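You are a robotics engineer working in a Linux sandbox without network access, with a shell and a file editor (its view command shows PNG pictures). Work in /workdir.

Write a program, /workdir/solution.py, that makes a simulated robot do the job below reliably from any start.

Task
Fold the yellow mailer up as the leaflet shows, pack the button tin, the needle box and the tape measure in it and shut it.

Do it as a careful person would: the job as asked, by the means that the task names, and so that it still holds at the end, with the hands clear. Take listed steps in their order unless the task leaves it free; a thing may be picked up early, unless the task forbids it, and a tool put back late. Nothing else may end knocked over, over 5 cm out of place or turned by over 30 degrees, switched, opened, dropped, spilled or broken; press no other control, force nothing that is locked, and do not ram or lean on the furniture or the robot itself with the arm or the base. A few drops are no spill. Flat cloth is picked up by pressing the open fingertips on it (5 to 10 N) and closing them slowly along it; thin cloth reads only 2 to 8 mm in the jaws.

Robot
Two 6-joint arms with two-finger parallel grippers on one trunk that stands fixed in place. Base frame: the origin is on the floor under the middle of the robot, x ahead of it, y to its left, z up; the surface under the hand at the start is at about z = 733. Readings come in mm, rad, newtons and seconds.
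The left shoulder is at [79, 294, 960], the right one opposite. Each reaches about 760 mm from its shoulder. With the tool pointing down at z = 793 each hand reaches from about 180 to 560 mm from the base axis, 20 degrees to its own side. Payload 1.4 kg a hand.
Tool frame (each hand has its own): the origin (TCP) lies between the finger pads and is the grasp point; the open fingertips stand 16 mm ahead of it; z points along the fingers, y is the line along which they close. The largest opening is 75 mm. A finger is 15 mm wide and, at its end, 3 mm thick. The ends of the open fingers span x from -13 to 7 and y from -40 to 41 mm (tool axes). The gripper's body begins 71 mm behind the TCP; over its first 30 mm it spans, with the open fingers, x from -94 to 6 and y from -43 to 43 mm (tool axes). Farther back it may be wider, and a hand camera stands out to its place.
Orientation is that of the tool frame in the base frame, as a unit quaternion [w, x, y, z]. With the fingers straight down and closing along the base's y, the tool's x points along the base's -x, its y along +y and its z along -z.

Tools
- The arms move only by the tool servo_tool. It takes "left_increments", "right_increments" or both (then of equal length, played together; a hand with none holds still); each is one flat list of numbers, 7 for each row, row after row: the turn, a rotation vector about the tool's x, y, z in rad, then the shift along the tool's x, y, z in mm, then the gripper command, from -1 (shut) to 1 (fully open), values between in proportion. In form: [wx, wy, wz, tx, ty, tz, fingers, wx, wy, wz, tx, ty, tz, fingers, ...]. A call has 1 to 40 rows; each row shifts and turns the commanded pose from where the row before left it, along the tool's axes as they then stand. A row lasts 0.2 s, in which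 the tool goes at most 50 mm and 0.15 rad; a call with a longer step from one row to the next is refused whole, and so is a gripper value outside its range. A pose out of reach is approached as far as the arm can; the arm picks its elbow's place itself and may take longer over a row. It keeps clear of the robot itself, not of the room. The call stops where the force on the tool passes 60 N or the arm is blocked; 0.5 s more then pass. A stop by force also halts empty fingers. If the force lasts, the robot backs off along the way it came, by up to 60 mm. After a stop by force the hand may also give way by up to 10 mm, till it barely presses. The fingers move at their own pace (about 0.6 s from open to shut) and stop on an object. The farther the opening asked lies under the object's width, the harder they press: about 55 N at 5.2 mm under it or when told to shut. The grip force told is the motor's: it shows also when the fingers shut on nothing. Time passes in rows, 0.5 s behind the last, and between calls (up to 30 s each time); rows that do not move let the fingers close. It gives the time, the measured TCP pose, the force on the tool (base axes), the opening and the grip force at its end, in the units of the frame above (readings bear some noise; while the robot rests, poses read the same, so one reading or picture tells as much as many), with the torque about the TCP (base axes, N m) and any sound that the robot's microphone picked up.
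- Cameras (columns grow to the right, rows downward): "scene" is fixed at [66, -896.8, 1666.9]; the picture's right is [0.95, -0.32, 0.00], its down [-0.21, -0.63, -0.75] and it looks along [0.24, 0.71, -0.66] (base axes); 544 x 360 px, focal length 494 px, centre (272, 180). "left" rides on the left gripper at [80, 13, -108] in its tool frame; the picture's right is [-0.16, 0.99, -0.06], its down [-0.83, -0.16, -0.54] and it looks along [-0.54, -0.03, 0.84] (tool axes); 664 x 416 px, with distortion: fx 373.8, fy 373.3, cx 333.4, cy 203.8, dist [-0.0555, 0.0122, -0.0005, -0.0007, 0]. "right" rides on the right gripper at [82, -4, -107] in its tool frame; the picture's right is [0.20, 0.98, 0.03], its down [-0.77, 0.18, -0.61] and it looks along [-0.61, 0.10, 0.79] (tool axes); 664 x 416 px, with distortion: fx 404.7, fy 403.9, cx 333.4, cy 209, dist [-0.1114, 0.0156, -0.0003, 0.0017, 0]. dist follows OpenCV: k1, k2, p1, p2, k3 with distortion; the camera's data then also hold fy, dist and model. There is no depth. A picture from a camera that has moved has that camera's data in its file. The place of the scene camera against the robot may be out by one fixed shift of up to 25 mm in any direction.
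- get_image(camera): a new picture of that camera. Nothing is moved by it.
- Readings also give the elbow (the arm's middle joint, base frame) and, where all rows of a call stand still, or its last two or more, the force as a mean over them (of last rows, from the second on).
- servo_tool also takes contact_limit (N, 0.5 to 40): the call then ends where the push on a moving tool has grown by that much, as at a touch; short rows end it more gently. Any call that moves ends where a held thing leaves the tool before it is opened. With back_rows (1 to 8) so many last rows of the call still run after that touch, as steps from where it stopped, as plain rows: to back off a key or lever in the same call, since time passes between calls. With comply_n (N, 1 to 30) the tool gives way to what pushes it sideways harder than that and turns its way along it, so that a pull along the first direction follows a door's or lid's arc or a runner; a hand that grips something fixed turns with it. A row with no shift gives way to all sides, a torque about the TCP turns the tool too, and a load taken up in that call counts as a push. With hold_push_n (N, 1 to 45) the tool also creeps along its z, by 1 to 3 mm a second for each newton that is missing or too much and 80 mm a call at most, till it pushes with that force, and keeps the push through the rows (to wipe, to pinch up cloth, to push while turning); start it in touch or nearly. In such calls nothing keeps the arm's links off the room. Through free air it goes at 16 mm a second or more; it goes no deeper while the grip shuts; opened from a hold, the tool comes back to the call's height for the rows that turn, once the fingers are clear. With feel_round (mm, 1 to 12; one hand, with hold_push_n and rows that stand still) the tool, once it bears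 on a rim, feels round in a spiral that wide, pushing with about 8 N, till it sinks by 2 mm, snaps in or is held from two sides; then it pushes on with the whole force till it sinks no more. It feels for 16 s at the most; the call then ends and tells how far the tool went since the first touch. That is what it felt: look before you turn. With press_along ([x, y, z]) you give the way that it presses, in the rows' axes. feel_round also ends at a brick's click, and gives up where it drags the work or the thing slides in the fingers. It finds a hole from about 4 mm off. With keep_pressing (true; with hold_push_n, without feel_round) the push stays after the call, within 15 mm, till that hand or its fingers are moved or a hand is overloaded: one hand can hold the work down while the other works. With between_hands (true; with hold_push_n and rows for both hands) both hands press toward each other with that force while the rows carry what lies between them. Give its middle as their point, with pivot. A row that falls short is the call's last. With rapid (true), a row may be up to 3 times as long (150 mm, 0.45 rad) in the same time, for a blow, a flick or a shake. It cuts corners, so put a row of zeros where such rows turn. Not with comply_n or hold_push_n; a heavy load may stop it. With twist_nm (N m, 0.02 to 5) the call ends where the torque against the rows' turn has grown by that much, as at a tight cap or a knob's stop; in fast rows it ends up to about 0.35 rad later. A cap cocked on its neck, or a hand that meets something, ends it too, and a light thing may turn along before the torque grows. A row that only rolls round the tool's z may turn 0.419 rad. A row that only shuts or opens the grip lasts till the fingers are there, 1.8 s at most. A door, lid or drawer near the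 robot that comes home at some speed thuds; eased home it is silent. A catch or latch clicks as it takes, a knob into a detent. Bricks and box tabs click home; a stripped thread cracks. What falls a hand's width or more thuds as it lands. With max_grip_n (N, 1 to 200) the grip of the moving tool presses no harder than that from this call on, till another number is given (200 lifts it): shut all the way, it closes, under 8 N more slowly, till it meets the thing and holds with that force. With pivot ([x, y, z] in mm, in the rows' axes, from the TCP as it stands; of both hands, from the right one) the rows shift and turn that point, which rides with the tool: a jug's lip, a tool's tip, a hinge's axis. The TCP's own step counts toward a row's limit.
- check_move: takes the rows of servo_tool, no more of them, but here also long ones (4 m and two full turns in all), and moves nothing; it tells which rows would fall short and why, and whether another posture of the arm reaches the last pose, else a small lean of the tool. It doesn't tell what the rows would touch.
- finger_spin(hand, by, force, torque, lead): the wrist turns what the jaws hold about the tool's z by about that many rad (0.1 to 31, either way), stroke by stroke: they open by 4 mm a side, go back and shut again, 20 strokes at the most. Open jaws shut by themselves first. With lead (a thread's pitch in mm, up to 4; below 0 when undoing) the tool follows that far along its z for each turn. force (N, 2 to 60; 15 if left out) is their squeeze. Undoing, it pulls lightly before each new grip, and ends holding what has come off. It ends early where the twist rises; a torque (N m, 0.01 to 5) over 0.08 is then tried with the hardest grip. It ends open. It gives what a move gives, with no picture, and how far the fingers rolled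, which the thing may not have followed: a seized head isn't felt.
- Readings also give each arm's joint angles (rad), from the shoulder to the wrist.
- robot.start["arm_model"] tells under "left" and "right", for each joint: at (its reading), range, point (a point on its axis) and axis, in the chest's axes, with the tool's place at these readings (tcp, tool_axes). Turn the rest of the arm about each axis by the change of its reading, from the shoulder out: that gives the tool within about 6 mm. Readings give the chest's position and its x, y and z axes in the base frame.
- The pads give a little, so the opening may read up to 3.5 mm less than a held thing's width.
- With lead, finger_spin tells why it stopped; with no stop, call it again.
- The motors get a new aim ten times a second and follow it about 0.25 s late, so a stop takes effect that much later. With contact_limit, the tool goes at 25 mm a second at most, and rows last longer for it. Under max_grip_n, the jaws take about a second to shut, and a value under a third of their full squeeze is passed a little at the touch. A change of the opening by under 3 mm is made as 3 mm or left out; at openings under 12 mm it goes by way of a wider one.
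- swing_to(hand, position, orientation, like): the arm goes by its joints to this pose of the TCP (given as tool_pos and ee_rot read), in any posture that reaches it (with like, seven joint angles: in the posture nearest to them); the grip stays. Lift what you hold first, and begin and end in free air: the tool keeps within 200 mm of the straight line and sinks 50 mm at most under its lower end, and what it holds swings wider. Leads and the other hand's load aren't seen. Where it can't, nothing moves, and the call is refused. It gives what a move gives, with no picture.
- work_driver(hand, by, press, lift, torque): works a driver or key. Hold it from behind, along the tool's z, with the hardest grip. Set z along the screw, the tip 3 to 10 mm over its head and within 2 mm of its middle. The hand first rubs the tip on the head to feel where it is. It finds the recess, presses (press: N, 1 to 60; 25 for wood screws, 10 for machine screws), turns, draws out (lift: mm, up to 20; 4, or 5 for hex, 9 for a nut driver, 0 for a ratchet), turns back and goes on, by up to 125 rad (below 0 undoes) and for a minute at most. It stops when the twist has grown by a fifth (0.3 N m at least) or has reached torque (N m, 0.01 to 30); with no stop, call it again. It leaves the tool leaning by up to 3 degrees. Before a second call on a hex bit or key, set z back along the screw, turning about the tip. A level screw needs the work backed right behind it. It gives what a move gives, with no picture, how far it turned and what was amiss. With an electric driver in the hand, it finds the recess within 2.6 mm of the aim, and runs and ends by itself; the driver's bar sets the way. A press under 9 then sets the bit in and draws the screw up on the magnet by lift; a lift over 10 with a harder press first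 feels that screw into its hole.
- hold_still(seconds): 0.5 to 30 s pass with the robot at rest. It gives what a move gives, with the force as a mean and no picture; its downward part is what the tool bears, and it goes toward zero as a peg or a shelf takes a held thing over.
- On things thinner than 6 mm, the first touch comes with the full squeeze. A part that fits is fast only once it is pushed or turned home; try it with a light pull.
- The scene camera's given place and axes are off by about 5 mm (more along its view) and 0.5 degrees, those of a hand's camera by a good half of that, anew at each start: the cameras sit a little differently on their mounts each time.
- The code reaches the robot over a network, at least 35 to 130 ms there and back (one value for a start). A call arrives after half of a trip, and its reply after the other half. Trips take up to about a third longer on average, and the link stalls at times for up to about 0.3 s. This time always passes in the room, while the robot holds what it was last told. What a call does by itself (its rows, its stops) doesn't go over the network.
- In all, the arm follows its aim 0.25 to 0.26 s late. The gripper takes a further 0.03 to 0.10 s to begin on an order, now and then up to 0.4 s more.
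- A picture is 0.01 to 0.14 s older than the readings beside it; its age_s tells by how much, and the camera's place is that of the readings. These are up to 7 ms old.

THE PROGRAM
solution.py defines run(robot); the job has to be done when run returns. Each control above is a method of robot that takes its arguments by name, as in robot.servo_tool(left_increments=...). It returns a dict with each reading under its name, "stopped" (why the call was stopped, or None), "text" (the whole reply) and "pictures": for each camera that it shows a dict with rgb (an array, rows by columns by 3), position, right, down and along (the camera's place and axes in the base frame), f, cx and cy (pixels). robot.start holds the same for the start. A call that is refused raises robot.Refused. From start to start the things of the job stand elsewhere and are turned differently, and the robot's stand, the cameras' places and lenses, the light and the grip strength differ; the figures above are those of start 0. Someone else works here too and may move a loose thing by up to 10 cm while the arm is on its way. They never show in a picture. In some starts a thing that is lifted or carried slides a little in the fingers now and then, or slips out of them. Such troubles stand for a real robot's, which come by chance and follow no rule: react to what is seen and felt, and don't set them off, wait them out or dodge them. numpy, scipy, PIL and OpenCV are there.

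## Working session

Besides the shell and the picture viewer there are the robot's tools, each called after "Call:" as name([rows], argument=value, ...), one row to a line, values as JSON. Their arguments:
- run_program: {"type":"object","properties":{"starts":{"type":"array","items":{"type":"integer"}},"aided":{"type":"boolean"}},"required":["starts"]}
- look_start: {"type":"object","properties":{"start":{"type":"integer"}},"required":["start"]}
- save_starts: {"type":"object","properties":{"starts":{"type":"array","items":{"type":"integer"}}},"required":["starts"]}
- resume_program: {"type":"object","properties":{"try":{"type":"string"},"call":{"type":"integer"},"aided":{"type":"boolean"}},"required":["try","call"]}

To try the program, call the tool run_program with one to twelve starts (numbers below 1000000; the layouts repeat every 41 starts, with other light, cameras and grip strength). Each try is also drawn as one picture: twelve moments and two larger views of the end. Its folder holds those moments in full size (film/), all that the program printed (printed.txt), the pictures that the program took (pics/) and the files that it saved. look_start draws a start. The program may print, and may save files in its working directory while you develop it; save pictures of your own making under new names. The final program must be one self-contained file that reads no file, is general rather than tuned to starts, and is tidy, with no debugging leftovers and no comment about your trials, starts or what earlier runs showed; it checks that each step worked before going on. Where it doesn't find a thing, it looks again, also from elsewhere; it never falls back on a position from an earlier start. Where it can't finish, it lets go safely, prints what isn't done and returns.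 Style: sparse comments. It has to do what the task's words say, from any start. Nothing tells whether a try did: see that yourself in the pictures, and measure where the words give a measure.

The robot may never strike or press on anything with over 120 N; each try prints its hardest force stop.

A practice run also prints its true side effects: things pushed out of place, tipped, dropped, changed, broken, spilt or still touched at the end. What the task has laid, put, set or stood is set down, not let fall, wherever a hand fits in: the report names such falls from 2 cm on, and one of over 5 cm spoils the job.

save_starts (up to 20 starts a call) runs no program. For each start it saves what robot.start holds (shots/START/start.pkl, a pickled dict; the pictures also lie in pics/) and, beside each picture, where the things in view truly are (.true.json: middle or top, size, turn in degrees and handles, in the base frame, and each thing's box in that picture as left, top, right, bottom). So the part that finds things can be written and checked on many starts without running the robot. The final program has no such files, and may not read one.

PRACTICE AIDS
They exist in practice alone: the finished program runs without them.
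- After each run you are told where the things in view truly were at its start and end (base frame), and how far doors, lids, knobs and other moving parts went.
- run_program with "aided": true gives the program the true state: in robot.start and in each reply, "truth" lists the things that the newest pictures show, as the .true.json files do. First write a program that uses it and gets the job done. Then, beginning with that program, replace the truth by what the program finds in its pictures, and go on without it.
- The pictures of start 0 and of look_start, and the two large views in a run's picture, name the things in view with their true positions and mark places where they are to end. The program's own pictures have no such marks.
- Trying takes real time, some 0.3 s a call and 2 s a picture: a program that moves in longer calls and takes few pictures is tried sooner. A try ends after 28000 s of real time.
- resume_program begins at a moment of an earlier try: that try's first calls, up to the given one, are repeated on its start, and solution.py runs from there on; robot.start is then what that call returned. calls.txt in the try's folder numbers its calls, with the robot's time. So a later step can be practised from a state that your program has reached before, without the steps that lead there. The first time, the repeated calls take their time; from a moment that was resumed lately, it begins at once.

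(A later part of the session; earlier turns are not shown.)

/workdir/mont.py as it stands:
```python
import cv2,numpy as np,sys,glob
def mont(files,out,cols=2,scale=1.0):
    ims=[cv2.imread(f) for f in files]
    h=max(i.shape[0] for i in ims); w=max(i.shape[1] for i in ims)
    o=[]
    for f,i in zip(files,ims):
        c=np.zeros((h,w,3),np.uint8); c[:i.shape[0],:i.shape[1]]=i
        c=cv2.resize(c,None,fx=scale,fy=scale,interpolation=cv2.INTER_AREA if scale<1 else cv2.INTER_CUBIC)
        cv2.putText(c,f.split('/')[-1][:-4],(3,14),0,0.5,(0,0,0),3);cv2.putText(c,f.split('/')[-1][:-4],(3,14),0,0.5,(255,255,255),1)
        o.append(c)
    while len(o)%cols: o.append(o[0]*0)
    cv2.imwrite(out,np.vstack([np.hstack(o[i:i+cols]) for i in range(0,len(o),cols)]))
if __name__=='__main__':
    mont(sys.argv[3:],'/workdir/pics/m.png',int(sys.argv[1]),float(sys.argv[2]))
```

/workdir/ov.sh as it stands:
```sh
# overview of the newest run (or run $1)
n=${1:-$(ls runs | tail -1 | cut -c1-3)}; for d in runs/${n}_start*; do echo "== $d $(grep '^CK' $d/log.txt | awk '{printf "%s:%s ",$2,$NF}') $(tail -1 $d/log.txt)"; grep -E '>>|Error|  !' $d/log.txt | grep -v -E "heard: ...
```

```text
start 81: the program ran to its end; ended at 1416 s after 950 calls; force stops 0; side effects: none; picture: runs/144_start81/film.png
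truly, at the start (base frame, mm): yellow mailer middle [398.0, -146.0, 732.0], turned 129.0 degrees; button tin middle [538.0, 235.0, 742.0], turned 111.0 degrees; yellow mailer inside top [395.0, -149.0, 733.0], turned 129.0 degrees; needle box middle [440.0, -413.0, 740.0], turned 17.0 degrees; tape measure middle [469.0, 343.0, 740.0], turned -164.0 degrees; yellow mailer back wall middle [331.0, -201.0, 732.0], turned to -0.0 degrees (shut 90.0, open 0.0); yellow mailer lid middle [266.0, -255.0, 732.0], turned to -0.0 degrees (shut 90.0, open 0.0); yellow mailer left back ear middle [409.0, -294.0, 732.0], turned to 0.0 degrees (shut 90.0, open 0.0); yellow mailer right inner wall middle [280.0, -1.0, 732.0], turned to 0.0 degrees (shut 90.0, open 0.0); yellow mailer left lid wing middle [332.0, -338.0, 732.0], turned to 0.0 degrees (shut 90.0, open 0.0); yellow mailer right front ear middle [388.0, 2.0, 732.0], turned to -0.0 degrees (shut 90.0, open 0.0); yellow mailer right wall top middle [299.0, -25.0, 732.0], turned to 0.0 degrees (shut 90.0, open 0.0); yellow mailer right back ear middle [256.0, -106.0, 732.0], turned to 0.0 degrees (shut 90.0, open 0.0); yellow mailer right lid wing middle [197.0, -173.0, 732.0], turned to 0.0 degrees (shut 90.0, open 0.0); yellow mailer left outer wall middle [478.0, -244.0, 732.0], turned to -0.0 degrees (shut 90.0, open 0.0); yellow mailer right outer wall middle [318.0, -49.0, 732.0], turned to -0.0 degrees (shut 90.0, open 0.0)
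truly, at the end (base frame, mm): yellow mailer middle [399.0, 3.0, 732.0], turned -87.0 degrees; button tin middle [409.0, 481.0, 742.0], turned 148.0 degrees; yellow mailer inside top [403.0, 3.0, 733.0], turned -87.0 degrees; needle box middle [395.0, -450.0, 740.0], turned -23.0 degrees; tape measure middle [408.0, 382.0, 740.0], turned -156.0 degrees; yellow mailer right inner wall middle [406.0, -151.0, 774.0], turned to 65.9 degrees (shut 90.0, open 0.0); yellow mailer right front ear middle [368.0, -94.0, 759.0], turned to 89.5 degrees (shut 90.0, open 0.0); yellow mailer left front ear middle [360.0, 97.0, 759.0], turned to 88.1 degrees (shut 90.0, open 0.0); yellow mailer right wall top middle [406.0, -152.0, 745.0], turned to 19.2 degrees (shut 90.0, open 0.0); yellow mailer left inner wall middle [391.0, 190.0, 734.0], turned to 0.3 degrees (shut 90.0, open 0.0); yellow mailer left wall top middle [392.0, 160.0, 733.0], turned to 0.4 degrees (shut 90.0, open 0.0); yellow mailer right outer wall middle [404.0, -122.0, 738.0], turned to 12.4 degrees (shut 90.0, open 0.0); yellow mailer left outer wall middle [393.0, 129.0, 732.0], turned to 0.9 degrees (shut 90.0, open 0.0); yellow mailer left back ear middle [455.0, 101.0, 769.0], turned to 89.3 degrees (shut 90.0, open 0.0); yellow mailer right back ear middle [468.0, -105.0, 765.0], turned to 52.0 degrees (shut 90.0, open 0.0); yellow mailer front wall middle [338.0, 0.0, 759.0], turned to 86.6 degrees (shut 90.0, open 0.0)
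truly, parts that move: yellow mailer back wall turns from 90 (shut) to 0 (open) degrees: -0 at the start, -0 to 88.5 on the way, 42.6 at the end; yellow mailer lid turns from 90 (shut) to 0 (open) degrees: -0 at the start, -0.7 to -0 on the way, -0.4 at the end; yellow mailer left back ear turns from 90 (shut) to 0 (open) degrees: 0 at the start, 0 to 153.7 on the way, 89.3 at the end; yellow mailer right inner wall turns from 90 (shut) to 0 (open) degrees: 0 at the start, 0 to 111.7 on the way, 65.9 at the end; yellow mailer left lid wing turns from 90 (shut) to 0 (open) degrees: 0 at the start, 0 to 0 on the way, 0 at the end; yellow mailer right front ear turns from 90 (shut) to 0 (open) degrees: -0 at the start, -27.9 to 152.8 on the way, 89.5 at the end; yellow mailer right wall top turns from 90 (shut) to 0 (open) degrees: 0 at the start, -0.1 to 94.1 on the way, 19.2 at the end; yellow mailer right back ear turns from 90 (shut) to 0 (open) degrees: 0 at the start, 0 to 153.4 on the way, 52 at the end

start 105: the program ran to its end; ended at 1811 s after 1180 calls; force stops 0; side effects: none; picture: runs/144_start105/film.png
truly, at the start (base frame, mm): yellow mailer middle [454.0, 19.0, 724.0], turned -92.0 degrees; button tin middle [665.0, 235.0, 733.0], turned -115.0 degrees; yellow mailer inside top [458.0, 19.0, 725.0], turned -92.0 degrees; needle box middle [611.0, -252.0, 732.0], turned 27.0 degrees; tape measure middle [459.0, 320.0, 731.0], turned 149.0 degrees; yellow mailer left inner wall middle [459.0, 206.0, 724.0], turned to 0.0 degrees (shut 90.0, open 0.0); yellow mailer left wall top middle [459.0, 175.0, 724.0], turned to 0.0 degrees (shut 90.0, open 0.0); yellow mailer left front ear middle [372.0, 142.0, 724.0], turned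 to -0.0 degrees (shut 90.0, open 0.0); yellow mailer left outer wall middle [458.0, 145.0, 724.0], turned to -0.0 degrees (shut 90.0, open 0.0); yellow mailer left back ear middle [543.0, 137.0, 724.0], turned to 0.0 degrees (shut 90.0, open 0.0); yellow mailer right front ear middle [365.0, -100.0, 724.0], turned to -0.0 degrees (shut 90.0, open 0.0); yellow mailer right wall top middle [449.0, -138.0, 724.0], turned to 0.0 degrees (shut 90.0, open 0.0); yellow mailer right outer wall middle [450.0, -107.0, 724.0], turned to -0.0 degrees (shut 90.0, open 0.0); yellow mailer right inner wall middle [448.0, -168.0, 724.0], turned to 0.0 degrees (shut 90.0, open 0.0); yellow mailer front wall middle [368.0, 21.0, 724.0], turned to 0.0 degrees (shut 90.0, open 0.0); yellow mailer left lid wing middle [630.0, 121.0, 724.0], turned to 0.0 degrees (shut 90.0, open 0.0)
truly, at the end (base frame, mm): yellow mailer middle [413.0, 2.0, 724.0], turned -85.0 degrees; yellow mailer left wall top middle [405.0, 97.0, 778.0], turned to 92.7 degrees (shut 90.0, open 0.0); yellow mailer right wall top middle [421.0, -93.0, 779.0], turned to 92.1 degrees (shut 90.0, open 0.0); yellow mailer left outer wall middle [405.0, 100.0, 751.0], turned to 89.5 degrees (shut 90.0, open 0.0); yellow mailer left lid wing middle [406.0, 89.0, 756.0], turned to 88.9 degrees (shut 90.0, open 0.0); yellow mailer right outer wall middle [421.0, -96.0, 751.0], turned to 89.5 degrees (shut 90.0, open 0.0); yellow mailer left inner wall middle [406.0, 93.0, 751.0], turned to 86.6 degrees (shut 90.0, open 0.0); yellow mailer right lid wing middle [420.0, -84.0, 756.0], turned to 92.0 degrees (shut 90.0, open 0.0); yellow mailer right inner wall middle [421.0, -89.0, 751.0], turned to 87.2 degrees (shut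 90.0, open 0.0); yellow mailer lid middle [414.0, 2.0, 776.0], turned to 91.2 degrees (shut 90.0, open 0.0); yellow mailer front wall middle [354.0, -3.0, 751.0], turned to 89.2 degrees (shut 90.0, open 0.0); yellow mailer tuck flap middle [357.0, -3.0, 750.0], turned to 88.3 degrees (shut 90.0, open 0.0); yellow mailer back wall middle [471.0, 6.0, 751.0], turned to 91.1 degrees (shut 90.0, open 0.0)
truly, parts that move: yellow mailer left inner wall turns from 90 (shut) to 0 (open) degrees: 0 at the start, 0 to 109.3 on the way, 86.6 at the end; yellow mailer left wall top turns from 90 (shut) to 0 (open) degrees: 0 at the start, 0 to 99.6 on the way, 92.7 at the end; yellow mailer left front ear turns from 90 (shut) to 0 (open) degrees: -0 at the start, -30.9 to 148 on the way, 89.5 at the end; yellow mailer left outer wall turns from 90 (shut) to 0 (open) degrees: -0 at the start, -0 to 90.5 on the way, 89.5 at the end; yellow mailer left back ear turns from 90 (shut) to 0 (open) degrees: 0 at the start, 0 to 151.3 on the way, 89.5 at the end; yellow mailer right front ear turns from 90 (shut) to 0 (open) degrees: -0 at the start, -30.9 to 143.1 on the way, 89.5 at the end; yellow mailer right wall top turns from 90 (shut) to 0 (open) degrees: 0 at the start, 0 to 99.6 on the way, 92.1 at the end; yellow mailer right outer wall turns from 90 (shut) to 0 (open) degrees: -0 at the start, -0 to 90.5 on the way, 89.5 at the end

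start 46: the program ran to its end; ended at 1634 s after 1117 calls; force stops 0; side effects: none; picture: runs/144_start46/film.png
truly, at the start (base frame, mm): yellow mailer middle [391.0, -244.0, 727.0], turned 21.0 degrees; button tin middle [266.0, 150.0, 737.0], turned 96.0 degrees; yellow mailer inside top [389.0, -241.0, 728.0], turned 21.0 degrees; needle box middle [343.0, 86.0, 735.0], turned 140.0 degrees; tape measure middle [327.0, -454.0, 735.0], turned 141.0 degrees; yellow mailer tuck flap middle [300.0, -9.0, 727.0], turned to -0.0 degrees (shut 90.0, open 0.0); yellow mailer left front ear middle [309.0, -368.0, 727.0], turned to -0.0 degrees (shut 90.0, open 0.0); yellow mailer front wall middle [422.0, -325.0, 727.0], turned to 0.0 degrees (shut 90.0, open 0.0); yellow mailer lid middle [329.0, -84.0, 727.0], turned to -0.0 degrees (shut 90.0, open 0.0); yellow mailer left lid wing middle [228.0, -122.0, 727.0], turned to 0.0 degrees (shut 90.0, open 0.0); yellow mailer left outer wall middle [273.0, -290.0, 727.0], turned to -0.0 degrees (shut 90.0, open 0.0); yellow mailer left wall top middle [244.0, -301.0, 727.0], turned to 0.0 degrees (shut 90.0, open 0.0); yellow mailer left inner wall middle [216.0, -312.0, 727.0], turned to 0.0 degrees (shut 90.0, open 0.0); yellow mailer right lid wing middle [428.0, -44.0, 727.0], turned to 0.0 degrees (shut 90.0, open 0.0); yellow mailer back wall middle [359.0, -164.0, 727.0], turned to -0.0 degrees (shut 90.0, open 0.0); yellow mailer left back ear middle [247.0, -209.0, 727.0], turned to 0.0 degrees (shut 90.0, open 0.0)
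truly, at the end (base frame, mm): yellow mailer middle [402.0, 10.0, 727.0], turned -85.0 degrees; yellow mailer right wall top middle [410.0, -85.0, 782.0], turned to 92.1 degrees (shut 90.0, open 0.0); yellow mailer left wall top middle [395.0, 105.0, 782.0], turned to 92.7 degrees (shut 90.0, open 0.0); yellow mailer right outer wall middle [410.0, -88.0, 755.0], turned to 89.5 degrees (shut 90.0, open 0.0); yellow mailer right lid wing middle [409.0, -77.0, 759.0], turned to 88.9 degrees (shut 90.0, open 0.0); yellow mailer left outer wall middle [394.0, 108.0, 755.0], turned to 89.5 degrees (shut 90.0, open 0.0); yellow mailer right inner wall middle [410.0, -81.0, 755.0], turned to 87.2 degrees (shut 90.0, open 0.0); yellow mailer left lid wing middle [395.0, 97.0, 759.0], turned to 88.9 degrees (shut 90.0, open 0.0); yellow mailer left inner wall middle [395.0, 101.0, 755.0], turned to 86.6 degrees (shut 90.0, open 0.0); yellow mailer lid middle [403.0, 10.0, 780.0], turned to 91.3 degrees (shut 90.0, open 0.0); yellow mailer front wall middle [343.0, 5.0, 754.0], turned to 89.4 degrees (shut 90.0, open 0.0); yellow mailer tuck flap middle [346.0, 5.0, 753.0], turned to 88.2 degrees (shut 90.0, open 0.0); yellow mailer back wall middle [461.0, 15.0, 755.0], turned to 91.0 degrees (shut 90.0, open 0.0); leaflet middle [741.0, -47.0, 858.0], turned -88.0 degrees
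truly, parts that move: yellow mailer tuck flap turns from 90 (shut) to 0 (open) degrees: -0 at the start, -0.3 to 112.9 on the way, 88.2 at the end; yellow mailer left front ear turns from 90 (shut) to 0 (open) degrees: -0 at the start, -25.9 to 157.7 on the way, 89.5 at the end; yellow mailer front wall turns from 90 (shut) to 0 (open) degrees: 0 at the start, 0 to 145.5 on the way, 89.4 at the end; yellow mailer lid turns from 90 (shut) to 0 (open) degrees: -0 at the start, -3.9 to 91.4 on the way, 91.3 at the end; yellow mailer left lid wing turns from 90 (shut) to 0 (open) degrees: 0 at the start, 0 to 150.2 on the way, 88.9 at the end; yellow mailer left outer wall turns from 90 (shut) to 0 (open) degrees: -0 at the start, -0 to 90.5 on the way, 89.5 at the end; yellow mailer left wall top turns from 90 (shut) to 0 (open) degrees: 0 at the start, 0 to 99.5 on the way, 92.7 at the end; yellow mailer left inner wall turns from 90 (shut) to 0 (open) degrees: 0 at the start, 0 to 110.1 on the way, 86.6 at the end
```

```bash
cd /workdir; sh ov.sh 144 130 6 | cut -c1-170; grep -h resync runs/144_start{82,84,86}/log.txt | tail -8 | tr '\n' ' '; echo; sed -n '/^CK 2 /,$p' runs/144_start77/log.txt | cut -c1-200 | head -40
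```

```text
== runs/144_start104 0:50 1:171 2:221 3:243 4:266 5:313 6:354 7:383 8:415 9:437 10:519 11:588 12:628 13:689 14:728 15:757 16:786 17:825 18:898  real 1854s
== runs/144_start105 0:50 1:275 2:325 3:347 4:370 5:417 6:458 7:488 8:523 9:545 10:693 11:847 12:891 13:961 14:998 15:1027 16:1056 17:1095 18:1172  real 2335s
  >> needle box: it has slipped out
== runs/144_start110 0:50 1:289 2:339 3:361 4:384 5:431 6:472 7:500 8:533 9:555 10:655 11:729 12:779 13:834 14:873 15:902 16:931 17:970 18:1047  real 1969s
== runs/144_start117 0:50 1:182 2:232 3:254 4:277 5:324 6:365 7:394 8:426 9:448 10:555 11:642 12:682 13:734 14:775 15:804 16:833 17:872 18:949  real 1919s
== runs/144_start46 0:50 1:198 2:248 3:270 4:293 5:328 6:369 7:397 8:429 9:451 10:586 11:748 12:791 13:846 14:885 15:914 16:943 17:982 18:1109  real 2217s
== runs/144_start55 0:50 1:120 2:170 3:192 4:215 5:262 6:303 7:331 8:363 9:385 10:485 11:599 12:640 13:699 14:739 15:768 16:797 17:836 18:963  real 1965s
== runs/144_start77 0:50 1:147 2:197 3:219 4:242 5:289  real 675s
  >> trouble: the back ear is not in the fingers
  >> trouble: the back ear is not in the fingers
  >> trouble: the back ear is not in the fingers
== runs/144_start79 0:50 1:187 2:237 3:259 4:282 5:329 6:370 7:400 8:434 9:456 10:574 11:642 12:682 13:744 14:781 15:810 16:839 17:893 18:970  real 1917s
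== runs/144_start81 0:50 1:211 2:261 3:283 4:306 5:341 6:382 7:410 8:443 9:465  real 2104s
  >> trouble: the right side wall does not lock
  >> trouble: the right side wall does not lock
  >> trouble: the right side wall does not lock
== runs/144_start82 0:50 1:127 2:177 3:211 4:246 5:293 6:334 7:363 8:395 9:417 10:519 11:699 12:743 13:799 14:839 15:868 16:897 17:936 18:1018  real 2259s
== runs/144_start84 0:50 1:197 2:247 3:281 4:304 5:351 6:392 7:421 8:453 9:475 10:558 11:636 12:676 13:736 14:775 15:804 16:833 17:872 18:955  real 1939s
== runs/144_start86 0:50 1:168 2:218 3:240 4:263 5:310 6:351 7:379 8:411 9:433 10:536 11:781 12:821 13:866 14:906 15:935 16:964 17:1003 18:1130  real 2405s
      resync left (-1,0,0) (0,0,0)       resync left (-1,1,-1) (0,0,0)       resync left (0,0,0) (0,0,0)       resync right (-1,0,0) (0,0,0)       resync left (-1,0,0) (0,0,0)       resync right (0,0,1) (0,0,0)       resync left (0,0,0) (0,0,0)       resync right (0,-1,0) (0,0,0) 
CK 2 study call 197
 201  247s look_round 786 0.92: RbE=0~1 box(392,-1,-88) err(0,0,0)
 206  258s crease_back_ear 179 0.93: RbE=0~-0 box(392,0,-87) err(0,0,0) l e(-2,-3,3) P(0,0,-20) g0
 215  277s crease_back_ear 172 0.84: RbE=91~93 box(392,-1,-88) err(1,0,0) l e(-2,-3,3) P(0,0,-20) g0
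 219  284s crease_back_ear: box(392,-1,-88) err(1,0,0)
CK 3 crease_back_ear 1 call 219
 224  289s look_round 784 0.92: LbE=0~1 box(392,0,-87) err(0,0,0)
 229  299s crease_back_ear 188 0.99: LbE=0~-0 box(391,-1,-88) err(0,0,0) r e(0,-4,2) P(0,0,-20) g0
 238  318s crease_back_ear 175 0.87: LbE=90~93 box(393,1,-87) err(1,1,0) r e(0,-4,2) P(0,0,-20) g0
 242  326s crease_back_ear: box(393,1,-87) err(1,1,0)
CK 4 crease_back_ear -1 call 242
 247  330s look_round 807 0.93: b=~0 box(392,0,-88) err(0,0,0)
 261  359s raise_back 303 0.92: b=17~16 box(389,0,-86) err(-1,0,1) r e(1,-6,2) P(0,0,-20) g0
 273  382s raise_back 286 0.89: b=33~31 box(388,0,-86) err(-1,0,1) r e(0,-6,2) P(0,0,-20) g0
 285  404s raise_back 290 0.89: b=41~40 box(387,1,-85) err(-1,-1,0) r e(0,-8,2) P(0,0,-20) g0
 289  411s raise_back: box(387,1,-85) err(-1,-1,0)
CK 5 raise_back -1 call 289
 293  413s look_round 722 0.91: f=0~0 b=~41 box(387,1,-85) err(-1,0,0)
 310  439s look_round 748 0.93: b=~42 box(434,-2,-90) err(-1,0,0)
  ! 316 ['stopped in row 7 (left hand): the held thing left the tool; the commanded pose is now the measured one']
      resync right (0,0,0) (0,0,0)
      resync left (0,-1,0) (0,0,0)
 333  484s look_round 716 0.85: f=-0~1 b=~39 LbE=72 box(434,2,-89) err(-1,0,0)
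  >> trouble: the back ear is not in the fingers
 354  518s look_round 715 0.89: f=-0~1 b=~31 box(435,2,-89) err(-1,-1,0)
  >> trouble: the back ear is not in the fingers
 374  551s look_round 708 0.88: f=-0~1 b=15~14 box(435,2,-89) err(-1,-1,0)
  >> trouble: the back ear is not in the fingers
FAILED
 394  582s end: box(435,2,-89) err(-1,-2,0)
      resync left (1,1,0) (0,0,0)
      resync right (0,-1,0) (0,0,0)
      resync left (-1,-1,-1) (0,0,0)
      resync right (0,1,0) (0,0,0)
real 675s
```

```bash
cd /workdir && cat src/walls.py
```

```text
class Walls(Setup):
    """Folds the tray. A crease springs back by about a third, so each is bent well past where it is to stand."""

    def hold(self, s, x, y, axes, gap=0, push=(0, 0, -20)):
        self.lift(s)
        self.go({s: [self.pose(s, (x, y, z), axes, gap) for z in (93, 11)]})
        self.go({s: [self.pose(s, (x, y, 4), axes, gap, push=force) for force in ((0, 0, 0), push * UP, push)]}, 30)

    def crease_back_ear(self, s):
        ear, upright, most = HAND[s] + ' back ear', (-90, 180, 7), 148

        def rim(x, z, push=(0, 0, 0)):
            return self.pose(s, (x, 81, z), upright, 60, (1, 0, 0), push)

        def prying(a, force):
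            (c, n), lift = cs(a), min(a / 25, 1)
            return rim(95 + 54 * c, 1 + 54 * n, (-force * c - lift * n, 0, lift * c - force * n))

        def face(a, force=0.0):
            (c, n), over = cs(a), np.clip((a - 70) / 50, 0, 1)
            return self.pose(s, (95 + 36 * c + 1.5 * n, 81, 1.5 + 36 * n - 1.5 * c), (-90, 180, 7 + 15 * over),
                             45 - 10 * over, (1, 0, 0), (-force * n, 0, force * c))

        self.find_mailer({ear: (0, 120)})
        self.hold(-s, 28, 81, (0, 170, 33))
        for force in (6, 8, 4.5, 7, 9):
            self.go({s: rim(159, 70)})
            self.look([s], {ear: (0, 120)})
            if self.box[ear] < 25:
                self.go({s: rim(154, 8)})
                self.go({s: [rim(153, 0, (0, 0, -2)), rim(149, 0, (-2, 0, -4)), rim(149, 0, (-force, 0, -4))]}, 25)
                self.go({s: [prying(a, force) for a in np.linspace(0, 30, 5)]}, 50, rest=1)
                self.go({s: [rim(130, 28, (-2, 0, 0)), face(70, 2.2)]}, 50)
            else:
                self.go({s: [rim(159, 28), face(70)]}, 60)
            self.go({s: [face(a, 2.2) for a in np.linspace(90, most, 4)]}, 50)
            self.rig.wait(6)
            self.go({s: [face(110), face(80), face(80).moved(50 * UP), rim(159, 90)]}, 70)
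            self.look([s], {ear: (0, 120)})
            if self.box[ear] > 85:
                return self.park(-s)
            if self.box[ear] > 50:
                most = min(170, most + (95 - self.box[ear]) / 0.7)
        raise Trouble('the %s does not stand up' % ear)

    def take_ear(self, s, r=19, out=None, lean=3):
        """Pinches a back ear, as a handle for the back wall."""
        (c, n), t = cs(self.box['back']), out or 24 + self.box['back'] / 9
        for tilt in np.linspace(lean, max(lean, 3), 13):
            pinch = self.pose(s, (95, 59 + r * c - t * n, 1.5 + r * n + t * c), (-90, 90, tilt), 30)
            above = pinch.moved(self.way(s, 0, -self.box['back'] / 3, 60))
            if self.rig.reaches(HAND[s], above, pinch):
                break
        self.go({s: above})
        self.go({s: pinch})
        if not 0.8 < self.grip(s) < 7:
            raise Trouble('the back ear is not in the fingers')
        return self.aim(s)

    def raise_back(self, s):
        self.find_mailer({'back': (0, 90)})
        for _ in range(6):
            if self.box['back'] > 36:
                return self.park(-s)
            if self.box['back'] > 21 and self.box['x'] < 328:
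                self.park(-s)
                self.advance(345)
            if not self.aim(-s).push.any():
                self.hold(-s, 15, 8, (0, 175, 33))
            start, pinch = self.box['back'], self.take_ear(s)
            way = [self.swung(pinch, (0, 59, 1.5), rx(a), rx(start + a) @ vec(0, -0.8, 0.5) * min(a / 5, 4))
                   for a in np.linspace(0, 50, 11)]
            with suppress(Trouble):
                self.go({s: [pose for pose in way if self.rig.reaches(HAND[s], pose)]}, 60)
            self.rig.wait(5)
            self.go({s: [self.swung(pinch, (0, 59, 1.5), rx(a)) for a in (35, 17)]}, 60)
            self.let_go(s)
            self.park(s)
            self.look([s], {'back': (0, 90)})
        raise Trouble('the back wall does not stand up')

    def advance(self, x):
        """Carries the mailer ahead by both back ears, to make room between it and the robot."""
        goal = self.berth(x)
        if goal['x'] - self.box['x'] > 8 or abs(self.box['yaw'] + 90) > 12:
            pinches = {s: self.take_ear(s) for s in HAND}
            shift, twist = origin(goal) - origin(self.box), rz(-90 - self.box['yaw'])
            self.go({s: self.swung(pinch, (0, 0, 0), twist).moved(shift) for s, pinch in pinches.items()}, 40, rest=2)
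            self.box = goal
            for s in HAND:
                self.let_go(s)
            self.find_mailer({'back': (10, 90)})

    def start_front(self, s):
        """Holds the front wall down and tips the rest up, so that a finger fits under the wall afterwards."""
        for _ in range(3):
            self.find_mailer({'front': (0, 60), 'back': (10, 90)})
            if self.box['front'] > 11:
                return
            self.advance(max(WORK + 30, self.table.front + 110))
            self.hold(-s, 10, -90, (0, 170, 33))
            pinch = self.take_ear(s)
            self.go({s: [self.swung(pinch, (0, -59, 1.5), rx(a), rx(a) @ vec(0, -0.4, 0.9) * min(a / 8, 2.3))
                         for a in np.linspace(0, 50, 8)]}, 70)
            self.rig.wait(5)
            self.go({s: [self.swung(pinch, (0, -59, 1.5), rx(a)) for a in (35, 20)]}, 60)
            self.lift(-s, 70)
            self.go({s: pinch}, 60)
            self.let_go(s)
        raise Trouble('the front wall stays flat')

    def raise_front(self, s):
        def face(a, r=44):
            c, n = cs(a)
            axes = 0, np.interp(a, (50, 110), (90, 115)), 38
            return self.pose(s, (22, -59 - r * c - 4 * n, 1.5 + r * n - 4 * c), axes), self.way(s, 0, n, c)

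        most = 154
        self.find_mailer({'front': (0, 100)})
        for n in range(4):
            start = self.box['front']
            under = max(8, start - 25)
            self.go({s: [face(under, 62)[0].moved(90 * UP), face(under, 62)[0], face(under + 1, 48)[0]]})
            self.hold(-s, 0, 37, (0, 180, 42), 32, (0, -3, -26))
            self.rig.bear(HAND[s], [face(a) for a in np.linspace(start, most, 8)], 2)
            self.rig.wait(6)
            self.go({s: [face(a)[0] for a in (110, 85, 60)]}, 60)
            self.park(s)
            self.find_mailer({'front': (0, 110), 'back': (10, 90)})
            # A wall that leans out lifts its ears, and the side walls then don't close over them.
            if self.box['front'] > 84 - n:
                return
            if self.box['front'] > 50:
                most = min(163, most + (87 - self.box['front']) / 0.6)
        raise Trouble('the front wall does not stand up')

    def on_front(self, s, z=25, gap=0, force=0):
        return self.pose(s, (49 + 0.3 * (z - 25), -60.5, z), (0, 180, 34), gap, push=(0, 0, -force))

    def clamp_front(self, s, force):
        self.lift(s)
        self.go({s: [self.on_front(s, 100, 44), self.on_front(s, 25, 44)]})
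        if not 0.8 < self.grip(s) < 7:
            raise Trouble('the front wall is not in the fingers')
        self.go({s: self.on_front(s, force=force)})

    def centre_tray(self, ranges={}):
        """Finds the tray, and brings it back before the robot by its front wall if it has strayed."""
        for _ in range(3):
            fit = self.find_mailer(ranges)
            goal = self.berth(max(WORK, self.table.front + 72))
            if self.box['lid'] > 14 or (abs(origin(goal) - origin(self.box)).max() < 13 and abs(self.box['yaw'] + 90) < 5):
                return fit
            s = 1 if self.box['yaw'] + 90 + self.box['y'] / 3 < 0 else -1
            self.clamp_front(s, 0)
            self.box = goal
            self.go({s: self.on_front(s)}, 60, rest=1)
            self.rig.settle(HAND[s], within=3)
            self.let_go(s)
        return self.find_mailer(ranges)

    def sweep_front_ear(self, s):
        def face(a, force=0.0):
            c, n = cs(a)
            return self.pose(s, (95 + 27 * c + 7 * n, -59.5 + 27 * n - 7 * c, 36), (np.clip(a - 185, -150, -95), 0, 0),
                             push=(-force * n, force * c, 0))

        ear, most = HAND[s] + ' front ear', 139
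        self.centre_tray({'front': (50, 110), ear: (-35, 120)})
        self.clamp_front(-s, 18)
        for _ in range(4):
            self.look([s], {'front': (70, 100)})
            start = self.box[ear]
            self.go({s: [face(start - 25).moved(60 * UP), face(start - 25)]})
            self.go({s: [face(a, min((a - start) / 20, 2.5)) for a in np.linspace(start, most, 8)]}, 60)
            self.rig.wait(6)
            self.go({s: [face(110), face(70), face(70).moved(50 * UP)]}, 70)
            self.park(s)
            self.look([s], {ear: (-35, 130)})
            if self.box[ear] > 83:
                return self.let_go(-s)
            if self.box[ear] > 50:
                most = min(165, most + (90 - self.box[ear]) / 0.7)
        raise Trouble('the %s does not stay in' % ear)
```

```bash
cd /workdir && sed -n 311,345p runs/144_start77/calls.txt | tr '\n' ';'; echo; ls runs/144_start77/pics | grep png | tail -16 | tr '\n' ' '; cat pw.py; sed -n '/^CK 9 /,$p' runs/144_start81/log.txt | cut -c1-210 | head -32
```

```text
311 444.5 s servo_tool;312 446.7 s servo_tool;313 448.8 s servo_tool;314 450.0 s servo_tool;315 451.6 s servo_tool;316 453.9 s servo_tool;317 456.6 s servo_tool;318 462.2 s hold_still;319 463.9 s servo_tool;320 466.1 s servo_tool;321 467.5 s servo_tool;322 468.6 s servo_tool;323 470.8 s servo_tool;324 472.0 s servo_tool;325 473.0 s servo_tool;326 477.1 s servo_tool;327 478.7 s servo_tool;328 480.3 s servo_tool;329 481.8 s servo_tool;330 483.4 s servo_tool;331 484.4 s hold_still;332 484.5 s get_image;333 484.6 s get_image;334 490.6 s servo_tool;335 492.8 s servo_tool;336 495.0 s servo_tool;337 496.1 s servo_tool;338 497.7 s servo_tool;339 499.5 s servo_tool;340 500.4 s servo_tool;341 501.6 s servo_tool;342 503.2 s servo_tool;343 504.3 s servo_tool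;344 505.9 s servo_tool;345 507.3 s servo_tool;
308_left.png 321_left.png 324_scene.png 328_right.png 329_left.png 346_right.png 347_left.png 371_right.png 372_left.png 393_right.png 394_left.png 414_right.png 415_left.png 434_left.png 435_right.png 436_scene.png # pw.py cols scale RUN:call ... -> pics/m.png
import sys,glob
from mont import mont
def pic(run,n):
    run='runs/'+run
    calls=[int(l.split()[0]) for l in open(run+'/calls.txt') if 'get_image' in l];pics=sorted(glob.glob(run+'/pics/*.png'),key=lambda f:int(f.split('/')[-1].split('_')[0]))
    return dict(zip(calls[::-1],pics[::-1]))[int(n)]
mont([pic(*a.split(':')) for a in sys.argv[3:]],'pics/m.png',int(sys.argv[1]),float(sys.argv[2]))
CK 9 sweep_front_ear -1 call 465
 470  689s look_round 934 0.93: f=87~87 b=~29 RfE=90~91 box(404,-1,-90) err(0,-1,0)
 475  700s fold_side 347 0.93: f=90 Ro=0~-1 Rt=-0~1 Ri=0~0 box(403,0,-90) err(1,0,0) l e(0,-1,-1) P(0,0,-16) g2
 485  724s fold_side 327 0.87: b=25 Ro=51~53 Rt=26~34 Ri=15~4 box(399,2,-89) err(0,-1,0) l e(-4,-3,-1) P(0,0,-16) g2
 492  735s prop_back 911 0.92: f=87 b=~25 box(400,2,-89) err(1,0,0)
 499  747s prop_back 367 0.82: b=85~85 box(399,2,-89) err(0,0,0) l e(3,-1,-4) P(0,0,-16) g2
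 502  749s prop_back 370 0.82: b=85~85 box(399,2,-89) err(0,0,0) l e(3,-1,-4) P(0,0,-16) g2
 505  752s prop_back 358 0.80: b=85~85 box(399,2,-89) err(0,0,0) l e(3,-1,-4) P(0,0,-16) g2
 508  754s prop_back 363 0.81: b=85~85 box(399,2,-89) err(0,0,0) l e(3,-1,-4) P(0,0,-16) g2
 511  756s prop_back 367 0.82: b=85~85 box(399,2,-89) err(0,0,0) l e(3,-1,-4) P(0,0,-16) g2
 514  759s prop_back 368 0.82: b=85~85 box(399,2,-89) err(0,0,0) l e(3,-1,-4) P(0,0,-16) g2
 517  761s prop_back 367 0.81: b=85~85 box(399,2,-89) err(0,0,0) l e(3,-1,-4) P(0,0,-16) g2
 520  763s fold_side 394 0.85: Ro=~52 Rt=26~31 Ri=15~8 box(399,3,-89) err(0,1,0) l e(3,-1,-4) P(0,0,-16) g2
  ! 530 ['stopped in row 2 (right hand): the held thing left the tool; the commanded pose is now the measured one']
  ! 531 ['stopped in row 3 (right hand): the held thing left the tool; the commanded pose is now the measured one']
      bear 0.0
      resync right (-2,-3,0) (1,1,0)
 566  832s fold_side 382 0.87: Ro=~89 Rt=70~86 Ri=~90 box(399,5,-89) err(-1,3,0) l e(4,-2,-4) P(0,0,-16) g2
 568  835s fold_side 381 0.87: f=86~86 box(399,5,-89) err(-1,3,0) l e(4,-2,-4) P(0,0,-16) g2
 570  837s   seat_side+7: Ro=90 Ri=108 r[89.8 70.0 108.0]tab90.0 T(406,-3,732,-90) err(-1,3,0) l e(4,-2,-4) P(0,0,-16) g2
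 576  844s   seat_side+10: r[89.7 70.6 107.1]tab89.6 T(406,-3,732,-90) err(-1,3,0) r e(1,-4,-1) P(0,0,-26) g0 F(0,0,28) l e(4,-2,-5) P(0,0,-16) g2
 578  846s   seat_side+12: r[89.7 69.9 107.6]tab89.5 T(406,-3,732,-90) err(-1,3,0) l e(4,-2,-5) P(0,0,-16) g2
 582  850s fold_side 393 0.88: Ro=90~89 Rt=70~95 Ri=~94 box(399,4,-89) err(0,2,0) l e(4,-2,-5) P(0,0,-16) g2
 584  853s fold_side 379 0.89: f=86~86 box(400,4,-90) err(0,2,0) l e(4,-2,-5) P(0,0,-16) g2
  ! 590 ['stopped in row 4 (right hand): the held thing left the tool; the commanded pose is now the measured one']
  ! 595 ['stopped in row 2 (right hand): the held thing left the tool; the commanded pose is now the measured one']
  ! 600 ['stopped in row 4 (right hand): the held thing left the tool; the commanded pose is now the measured one']
      resync right (-2,-2,-1) (0,1,0)
 617  907s fold_side 364 0.87: Ro=~54 Rt=53~66 Ri=65~52 box(399,3,-89) err(0,0,1) l e(1,-1,-4) P(0,0,-16) g2
      bear 0.0
  ! 638 ['stopped in row 1 (right hand): the held thing left the tool; the commanded pose is now the measured one']
  ! 639 ['stopped in row 1 (right hand): the held thing left the tool; the commanded pose is now the measured one']
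```

```bash
cd /workdir && cat src/sides.py
```

```text
ROLL = ' outer', ' top', ' inner'


def rolled(wall, curl, r):
    """A point on the outside of the right inner wall, and that wall's axes."""
    R, t = fold({'right outer': wall, 'right top': 0.8 * curl, 'right inner': 0.2 * curl})['right inner']
    return R @ vec(160.1 + r, -3, -1.5) + t, R


def astride(tilt):
    """Tool axes with the pads along the right wall, pointing in by this tilt and leaning away from the lid."""
    return ry(tilt) @ stance(-90, 90, 27)


class Sides(Walls):
    """Rolls the side walls over the ears and locks their tabs in the slots."""

    def braced(self, s, force):
        return self.aim(s).moved(push=self.way(s, -force, 0, -16))

    def prop_back(self, s):
        """Holds the mailer down by a back ear, with the back wall just short of upright to keep the lid clear."""
        self.park(s)
        self.look(HAND, {'back': (20, 95)})
        pinch, hinge, goal = self.take_ear(s, 25, 27, max(self.box['back'] - 41, -9)), (0, 59, 1.5), 88
        self.go({s: [self.swung(pinch, hinge, rx(a), (0, 0, -min(2 + a / 3, 9)))
                     for a in np.linspace(0, goal - self.box['back'], 8)]}, 50)
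        self.box['back'] = goal
        for _ in range(7):
            # Leaning any farther would put the hand's camera on the table.
            room = 55 - np.degrees(np.arccos(-self.aim(s).R[2, 2]))
            self.go({s: self.swung(self.aim(s), hinge, rx(min(goal - self.box['back'], room)), (0, 0, -16))}, rest=2)
            self.look([-s], {'back': (80, 92.5)})
            if abs(self.box['back'] - goal) < 0.8:
                break

    def clamp_side(self, s):
        def pinch(z, gap, force=0):
            return self.pose(s, (95, 0.45 * (25 - z), z), (-90, 90, 26), gap, push=(0, 0, -force))

        self.go({s: [pinch(85, 36), pinch(25, 36)]})
        if not 5 < self.grip(s) < 14:
            raise Trouble('the side wall is not in the fingers')
        self.go({s: pinch(25, 0, 16)})

    def raise_side(self, s, by_front):
        """Lifts the wall by its edge on the lower finger, and starts its curl."""
        def under(wall, curl, force=0.0):
            edge, R = rolled(wall, curl, 51.6)
            p = edge - ry(-max(45, wall + curl)) @ vec(16, 3, 0)
            return self.pose(s, p, astride(45), 44, (1, 0, 0), force * R[:, 2])

        wall, holding = self.box[HAND[s] + ' outer'], self.aim(-s)
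        start = under(max(10, wall - 8), 0)
        if wall < 20:
            # Tipping the whole blank a little lifts the flat wall's edge over the fingertip.
            tipped = self.swung(holding, (-98 * s, 0, 0), ry(-5 * s), (0, 0, -10))
            self.go({-s: tipped.moved(3 * UP) if by_front else tipped})
        self.go({s: [start.moved(self.way(s, 30, 0, 70)), start.moved(self.way(s, 30, 0, 0)), start]})
        self.go({s: under(max(14, wall), 8, 0.5), -s: holding}, 50)
        self.go({s: [under(a, 18 + a / 11, 1 + a / 110) for a in np.linspace(max(25, wall), 90, 5)]}, 70)
        self.go({s: [under(90, 50, 3), under(90, 80, 3.6)], -s: self.braced(-s, 2)}, 50)
        self.rig.wait(5)
        self.go({s: [under(90, 50, 1), under(75, 32), under(55, 26), under(55, 26).moved(self.way(s, 45, 0, 35))],
                 -s: holding}, 70)
        self.box.update({HAND[s] + part: a for part, a in zip(ROLL, (52, 42, 3))})

    def roll_side(self, s):
        """The upper finger rolls the inner wall over while the lower one keeps the outer wall upright."""
        def upper(wall, curl, force=0.0):
            return self.pose(s, rolled(wall, curl, 13)[0] + 2 * UP, astride(52), 38, (-1, 0, 0), (-force, 0, 0))

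        def lower(z, tilt, gap):
            return self.pose(s, (100, -3, z), astride(tilt), gap, (1, 0, 0), (-tilt / 20, 0, 0))

        wall, top, inner = (self.box[HAND[s] + part] for part in ROLL)
        curl = np.clip(top + inner, 50, 80)
        start = upper(wall - 12, curl)
        self.go({s: [start.moved(self.way(s, 35, 0, 75)), start.moved(self.way(s, 35, 0, 15)), start]})
        self.go({s: [upper(a, curl, a / 36) for a in np.linspace(wall, 90, 4)],
                 -s: [self.braced(-s, force) for force in (0, 1, 2)]}, 50)
        way = [upper(90, a, 2.5) for a in np.arange(curl + 15, 80, 15)] + [lower(*step) for step in (
            (31, 52, 36), (28, 49, 35), (25, 42, 35), (22, 33, 35), (19, 22, 34), (16, 11, 32), (12, 0, 30))]
        self.rig.bear(HAND[s], [(pose, -UP) for pose in way], 4, 12, 40)
        down = self.at(s).p[2] < way[-1].p[2] + 10
        self.go({s: self.at(s).moved(gap=30), -s: self.braced(-s, 0)}, 40)
        if not down:
            self.grip(s, 50)
            self.go({s: upper(60, 30).moved(gap=50)}, 60)
        return down

    def lock_side(self, s):
        """Closes the doubled wall in small steps, so that its tabs come to rest over their slots and drop in."""
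        def pinch(z, gap, force=0):
            return self.pose(s, (95, -3, z), astride(0), gap, push=(0, 0, -force))

        clicks = self.rig.clicks
        self.go({s: pinch(11, 30)}, 40, rest=1)
        for gap in np.arange(12.5, 8, -0.7):
            self.grip(s, gap + 4)
            self.grip(s, gap)
            if self.rig.clicks > clicks:
                break
        else:
            self.grip(s, 14)
            self.go({s: pinch(19, 14)}, 40, rest=1)
            self.grip(s, force=10)
            self.go({s: pinch(19, 0, 22)}, rest=4)
            self.rig.wait(4)
        self.let_go(s, 35)

    def seat_side(self, s):
        """Presses on the wall's top; fingertips that slide off it try again nearer to its other edge."""
        def top(z, force=0):
            return self.pose(s, (x, -4, z), astride(0), push=(0, 0, -force))

        x = 93.5
        for _ in range(4):
            self.go({s: [top(75), top(63)]})
            self.rig.settle(HAND[s])
            with suppress(Trouble):
                self.go({s: [top(59, force) for force in np.repeat((6, 16, 26), (3, 3, 7))]})
            slip = self.at(s).p - top(59).p
            self.go({s: [top(59), top(90)]})
            if slip[2] > -7:
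                return
            x -= 3 * np.sign(slip @ self.way(s, 1, 0, 0))

    def fold_side(self, s):
        creases, front = {HAND[s] + part: (0, 90) for part in ROLL}, {'front': (70, 100)}
        ear = HAND[s] + ' front ear'
        self.centre_tray({'back': (20, 95), **front, **({ear: (40, 120)} if self.box[HAND[s] + ' outer'] < 25 else {})})
        if self.box[ear] < 81:
            self.sweep_front_ear(s)
            self.centre_tray({'back': (20, 95), **front})
        by_front = self.box[HAND[-s] + ' outer'] < 80
        if by_front:
            self.clamp_front(-s, 16)
        else:
            self.clamp_side(-s)
        presses, home = 0, False
        for n in range(12):
            self.look([s], creases)
            wall, *curl = (self.box[name] for name in creases)
            if abs(self.box['yaw'] + 90) > 13:
                raise Trouble('the mailer has swung round')
            if wall > 72 and sum(curl) > 135:
                self.box.update(dict.fromkeys([*creases, HAND[s] + ' back ear', HAND[s] + ' front ear'], 90))
                if home or presses == 5:
                    self.box['back'], self.rig.clicks = 90, 0
                    return self.let_go(-s, 36)
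                # The tabs click a little before they are right home. Silent ones stand beside their slots.
                home = self.rig.clicks >= 2
                self.look([s], front)
                if home or presses % 2 == 0:
                    self.seat_side(s)
                else:
                    self.go({s: self.pose(s, (93, -3, 85), astride(0), 34)})
                    self.lock_side(s)
                presses += 1
            elif wall < 25 and n > 1:
                break
            elif wall < 25 or sum(curl) < 12:
                self.raise_side(s, by_front)
            elif by_front:
                self.let_go(-s)
                self.prop_back(-s)
                by_front = False
            elif self.roll_side(s):
                self.lock_side(s)
                presses = 0
            self.park(s)
        raise Trouble('the %s side wall does not lock' % HAND[s])
```

```bash
cd /workdir && sed -n '/^CK 9 /,$p' runs/144_start81/log.txt | tail -n +33 | grep -v -E "held thing|resync|f=8.~8. box" | sed -e 's/box([^)]*) //; s/T([^)]*) //; s/P(0,0,-16) g2//' | cut -c1-130 | head -60; python3 pw.py 2 1 144_start81:517 144_start81:566 144_start77:309 144_start77:310
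```

```text
 664  976s fold_side 394 0.86: Ro=~89 Rt=70~95 Ri=~94 err(-1,3,1) r e(0,4,6) P(0,0,0) g75 l e(0,-2,-5) 
 668  981s   seat_side+7: Ri=108 r[89.8 69.7 108.2]tab89.9 err(-1,3,1) l e(0,-2,-5) 
 672  987s   seat_side+10: r[89.7 70.5 107.2]tab89.6 err(-1,3,1) r e(1,-2,0) P(0,0,-26) g0 F(0,0,27) l e(0,-2,-5) 
 674  990s   seat_side+12: r[89.7 69.9 107.6]tab89.5 err(-1,3,1) l e(0,-2,-5) 
 678  994s fold_side 385 0.88: Ro=90~89 Rt=70~91 Ri=~90 err(1,1,0) l e(0,-2,-5) 
 711 1048s fold_side 386 0.87: Ro=~89 Rt=70~91 Ri=~90 err(-1,3,0) l e(-1,-4,-5) 
 715 1053s   seat_side+7: r[89.8 69.8 108.1]tab89.9 err(-1,3,0) l e(-1,-4,-5) 
 721 1060s   seat_side+10: r[89.7 70.5 107.1]tab89.6 err(-1,3,0) r e(2,-3,0) P(0,0,-26) g0 F(0,1,26) l e(-1,-4,-5) 
 723 1063s   seat_side+12: r[89.7 69.9 107.6]tab89.5 err(-1,3,0) l e(-1,-4,-5) 
 727 1067s fold_side 389 0.88: Ro=90~89 Rt=70~92 Ri=~90 err(0,1,0) l e(-1,-4,-5) 
 760 1119s fold_side 368 0.88: Ro=~54 Rt=53~64 Ri=65~54 err(0,1,1) r e(-1,4,6) P(0,0,0) g75 l e(0,-3,-5) 
      bear 0.0
 806 1186s fold_side 384 0.88: Ro=~89 Rt=70~86 Ri=~90 err(-1,3,0) l e(0,-3,-5) 
 810 1191s   seat_side+7: Ri=108 r[89.8 69.7 108.1]tab89.8 err(-1,2,0) l e(0,-3,-5) 
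 816 1199s   seat_side+10: r[89.7 70.6 107.0]tab89.5 err(0,2,0) r e(2,-3,0) P(0,0,-26) g0 F(1,-1,29) l e(0,-3,-5) 
 818 1201s   seat_side+12: r[89.7 69.9 107.5]tab89.4 err(-1,2,0) l e(0,-3,-5) 
  >> trouble: the right side wall does not lock
 837 1224s look_round 916 0.90: f=~86 b=~84 err(0,0,1)
 842 1234s fold_side 315 0.84: f=90 b=83 Ro=~88 Rt=70~73 Ri=107~90 err(1,2,1) l e(0,-2,-2) 
 844 1236s fold_side 318 0.87: f=90~91 err(1,2,1) l e(0,-2,-2) 
 846 1238s   seat_side+7: r[89.6 69.8 106.6]tab88.4 err(1,2,1) l e(0,-2,-2) 
 852 1246s   seat_side+10: r[89.6 70.0 106.1]tab88.1 err(1,2,1) r e(-2,-1,-1) P(0,0,-26) g0 F(0,-1,25) l e(0,-2,-2) 
 854 1248s   seat_side+12: r[89.6 69.8 106.3]tab88.1 err(1,2,1) l e(0,-2,-2) 
 858 1252s fold_side 328 0.85: Ro=~89 Rt=70~95 Ri=106~95 err(1,0,1) l e(0,-2,-2) 
 860 1255s fold_side 315 0.86: f=90~91 err(2,0,1) l e(0,-2,-2) 
 888 1301s fold_side 295 0.66: b=44 Ro=12~10 Rt=19~43 Ri=66~44 err(2,-1,1) l e(0,-2,-2) 
  >> trouble: the right side wall does not lock
 903 1324s look_round 918 0.87: f=87~87 b=~44 RbE=52 RfE=90~91 err(0,-1,0)
 908 1335s fold_side 345 0.82: f=90 Ro=12~10 Rt=19~43 Ri=66~45 err(1,1,0) l e(0,-1,-4) 
 918 1360s fold_side 350 0.82: Ro=12~9 Rt=19~50 Ri=66~38 err(1,0,0) l e(-4,-3,-4) 
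 928 1385s fold_side 340 0.81: Ro=12~10 Rt=19~50 Ri=66~38 err(0,-1,0) l e(-4,-4,-4) 
  >> trouble: the right side wall does not lock
FAILED
 942 1403s end: f=87 err(0,0,-1)
real 2104s
```

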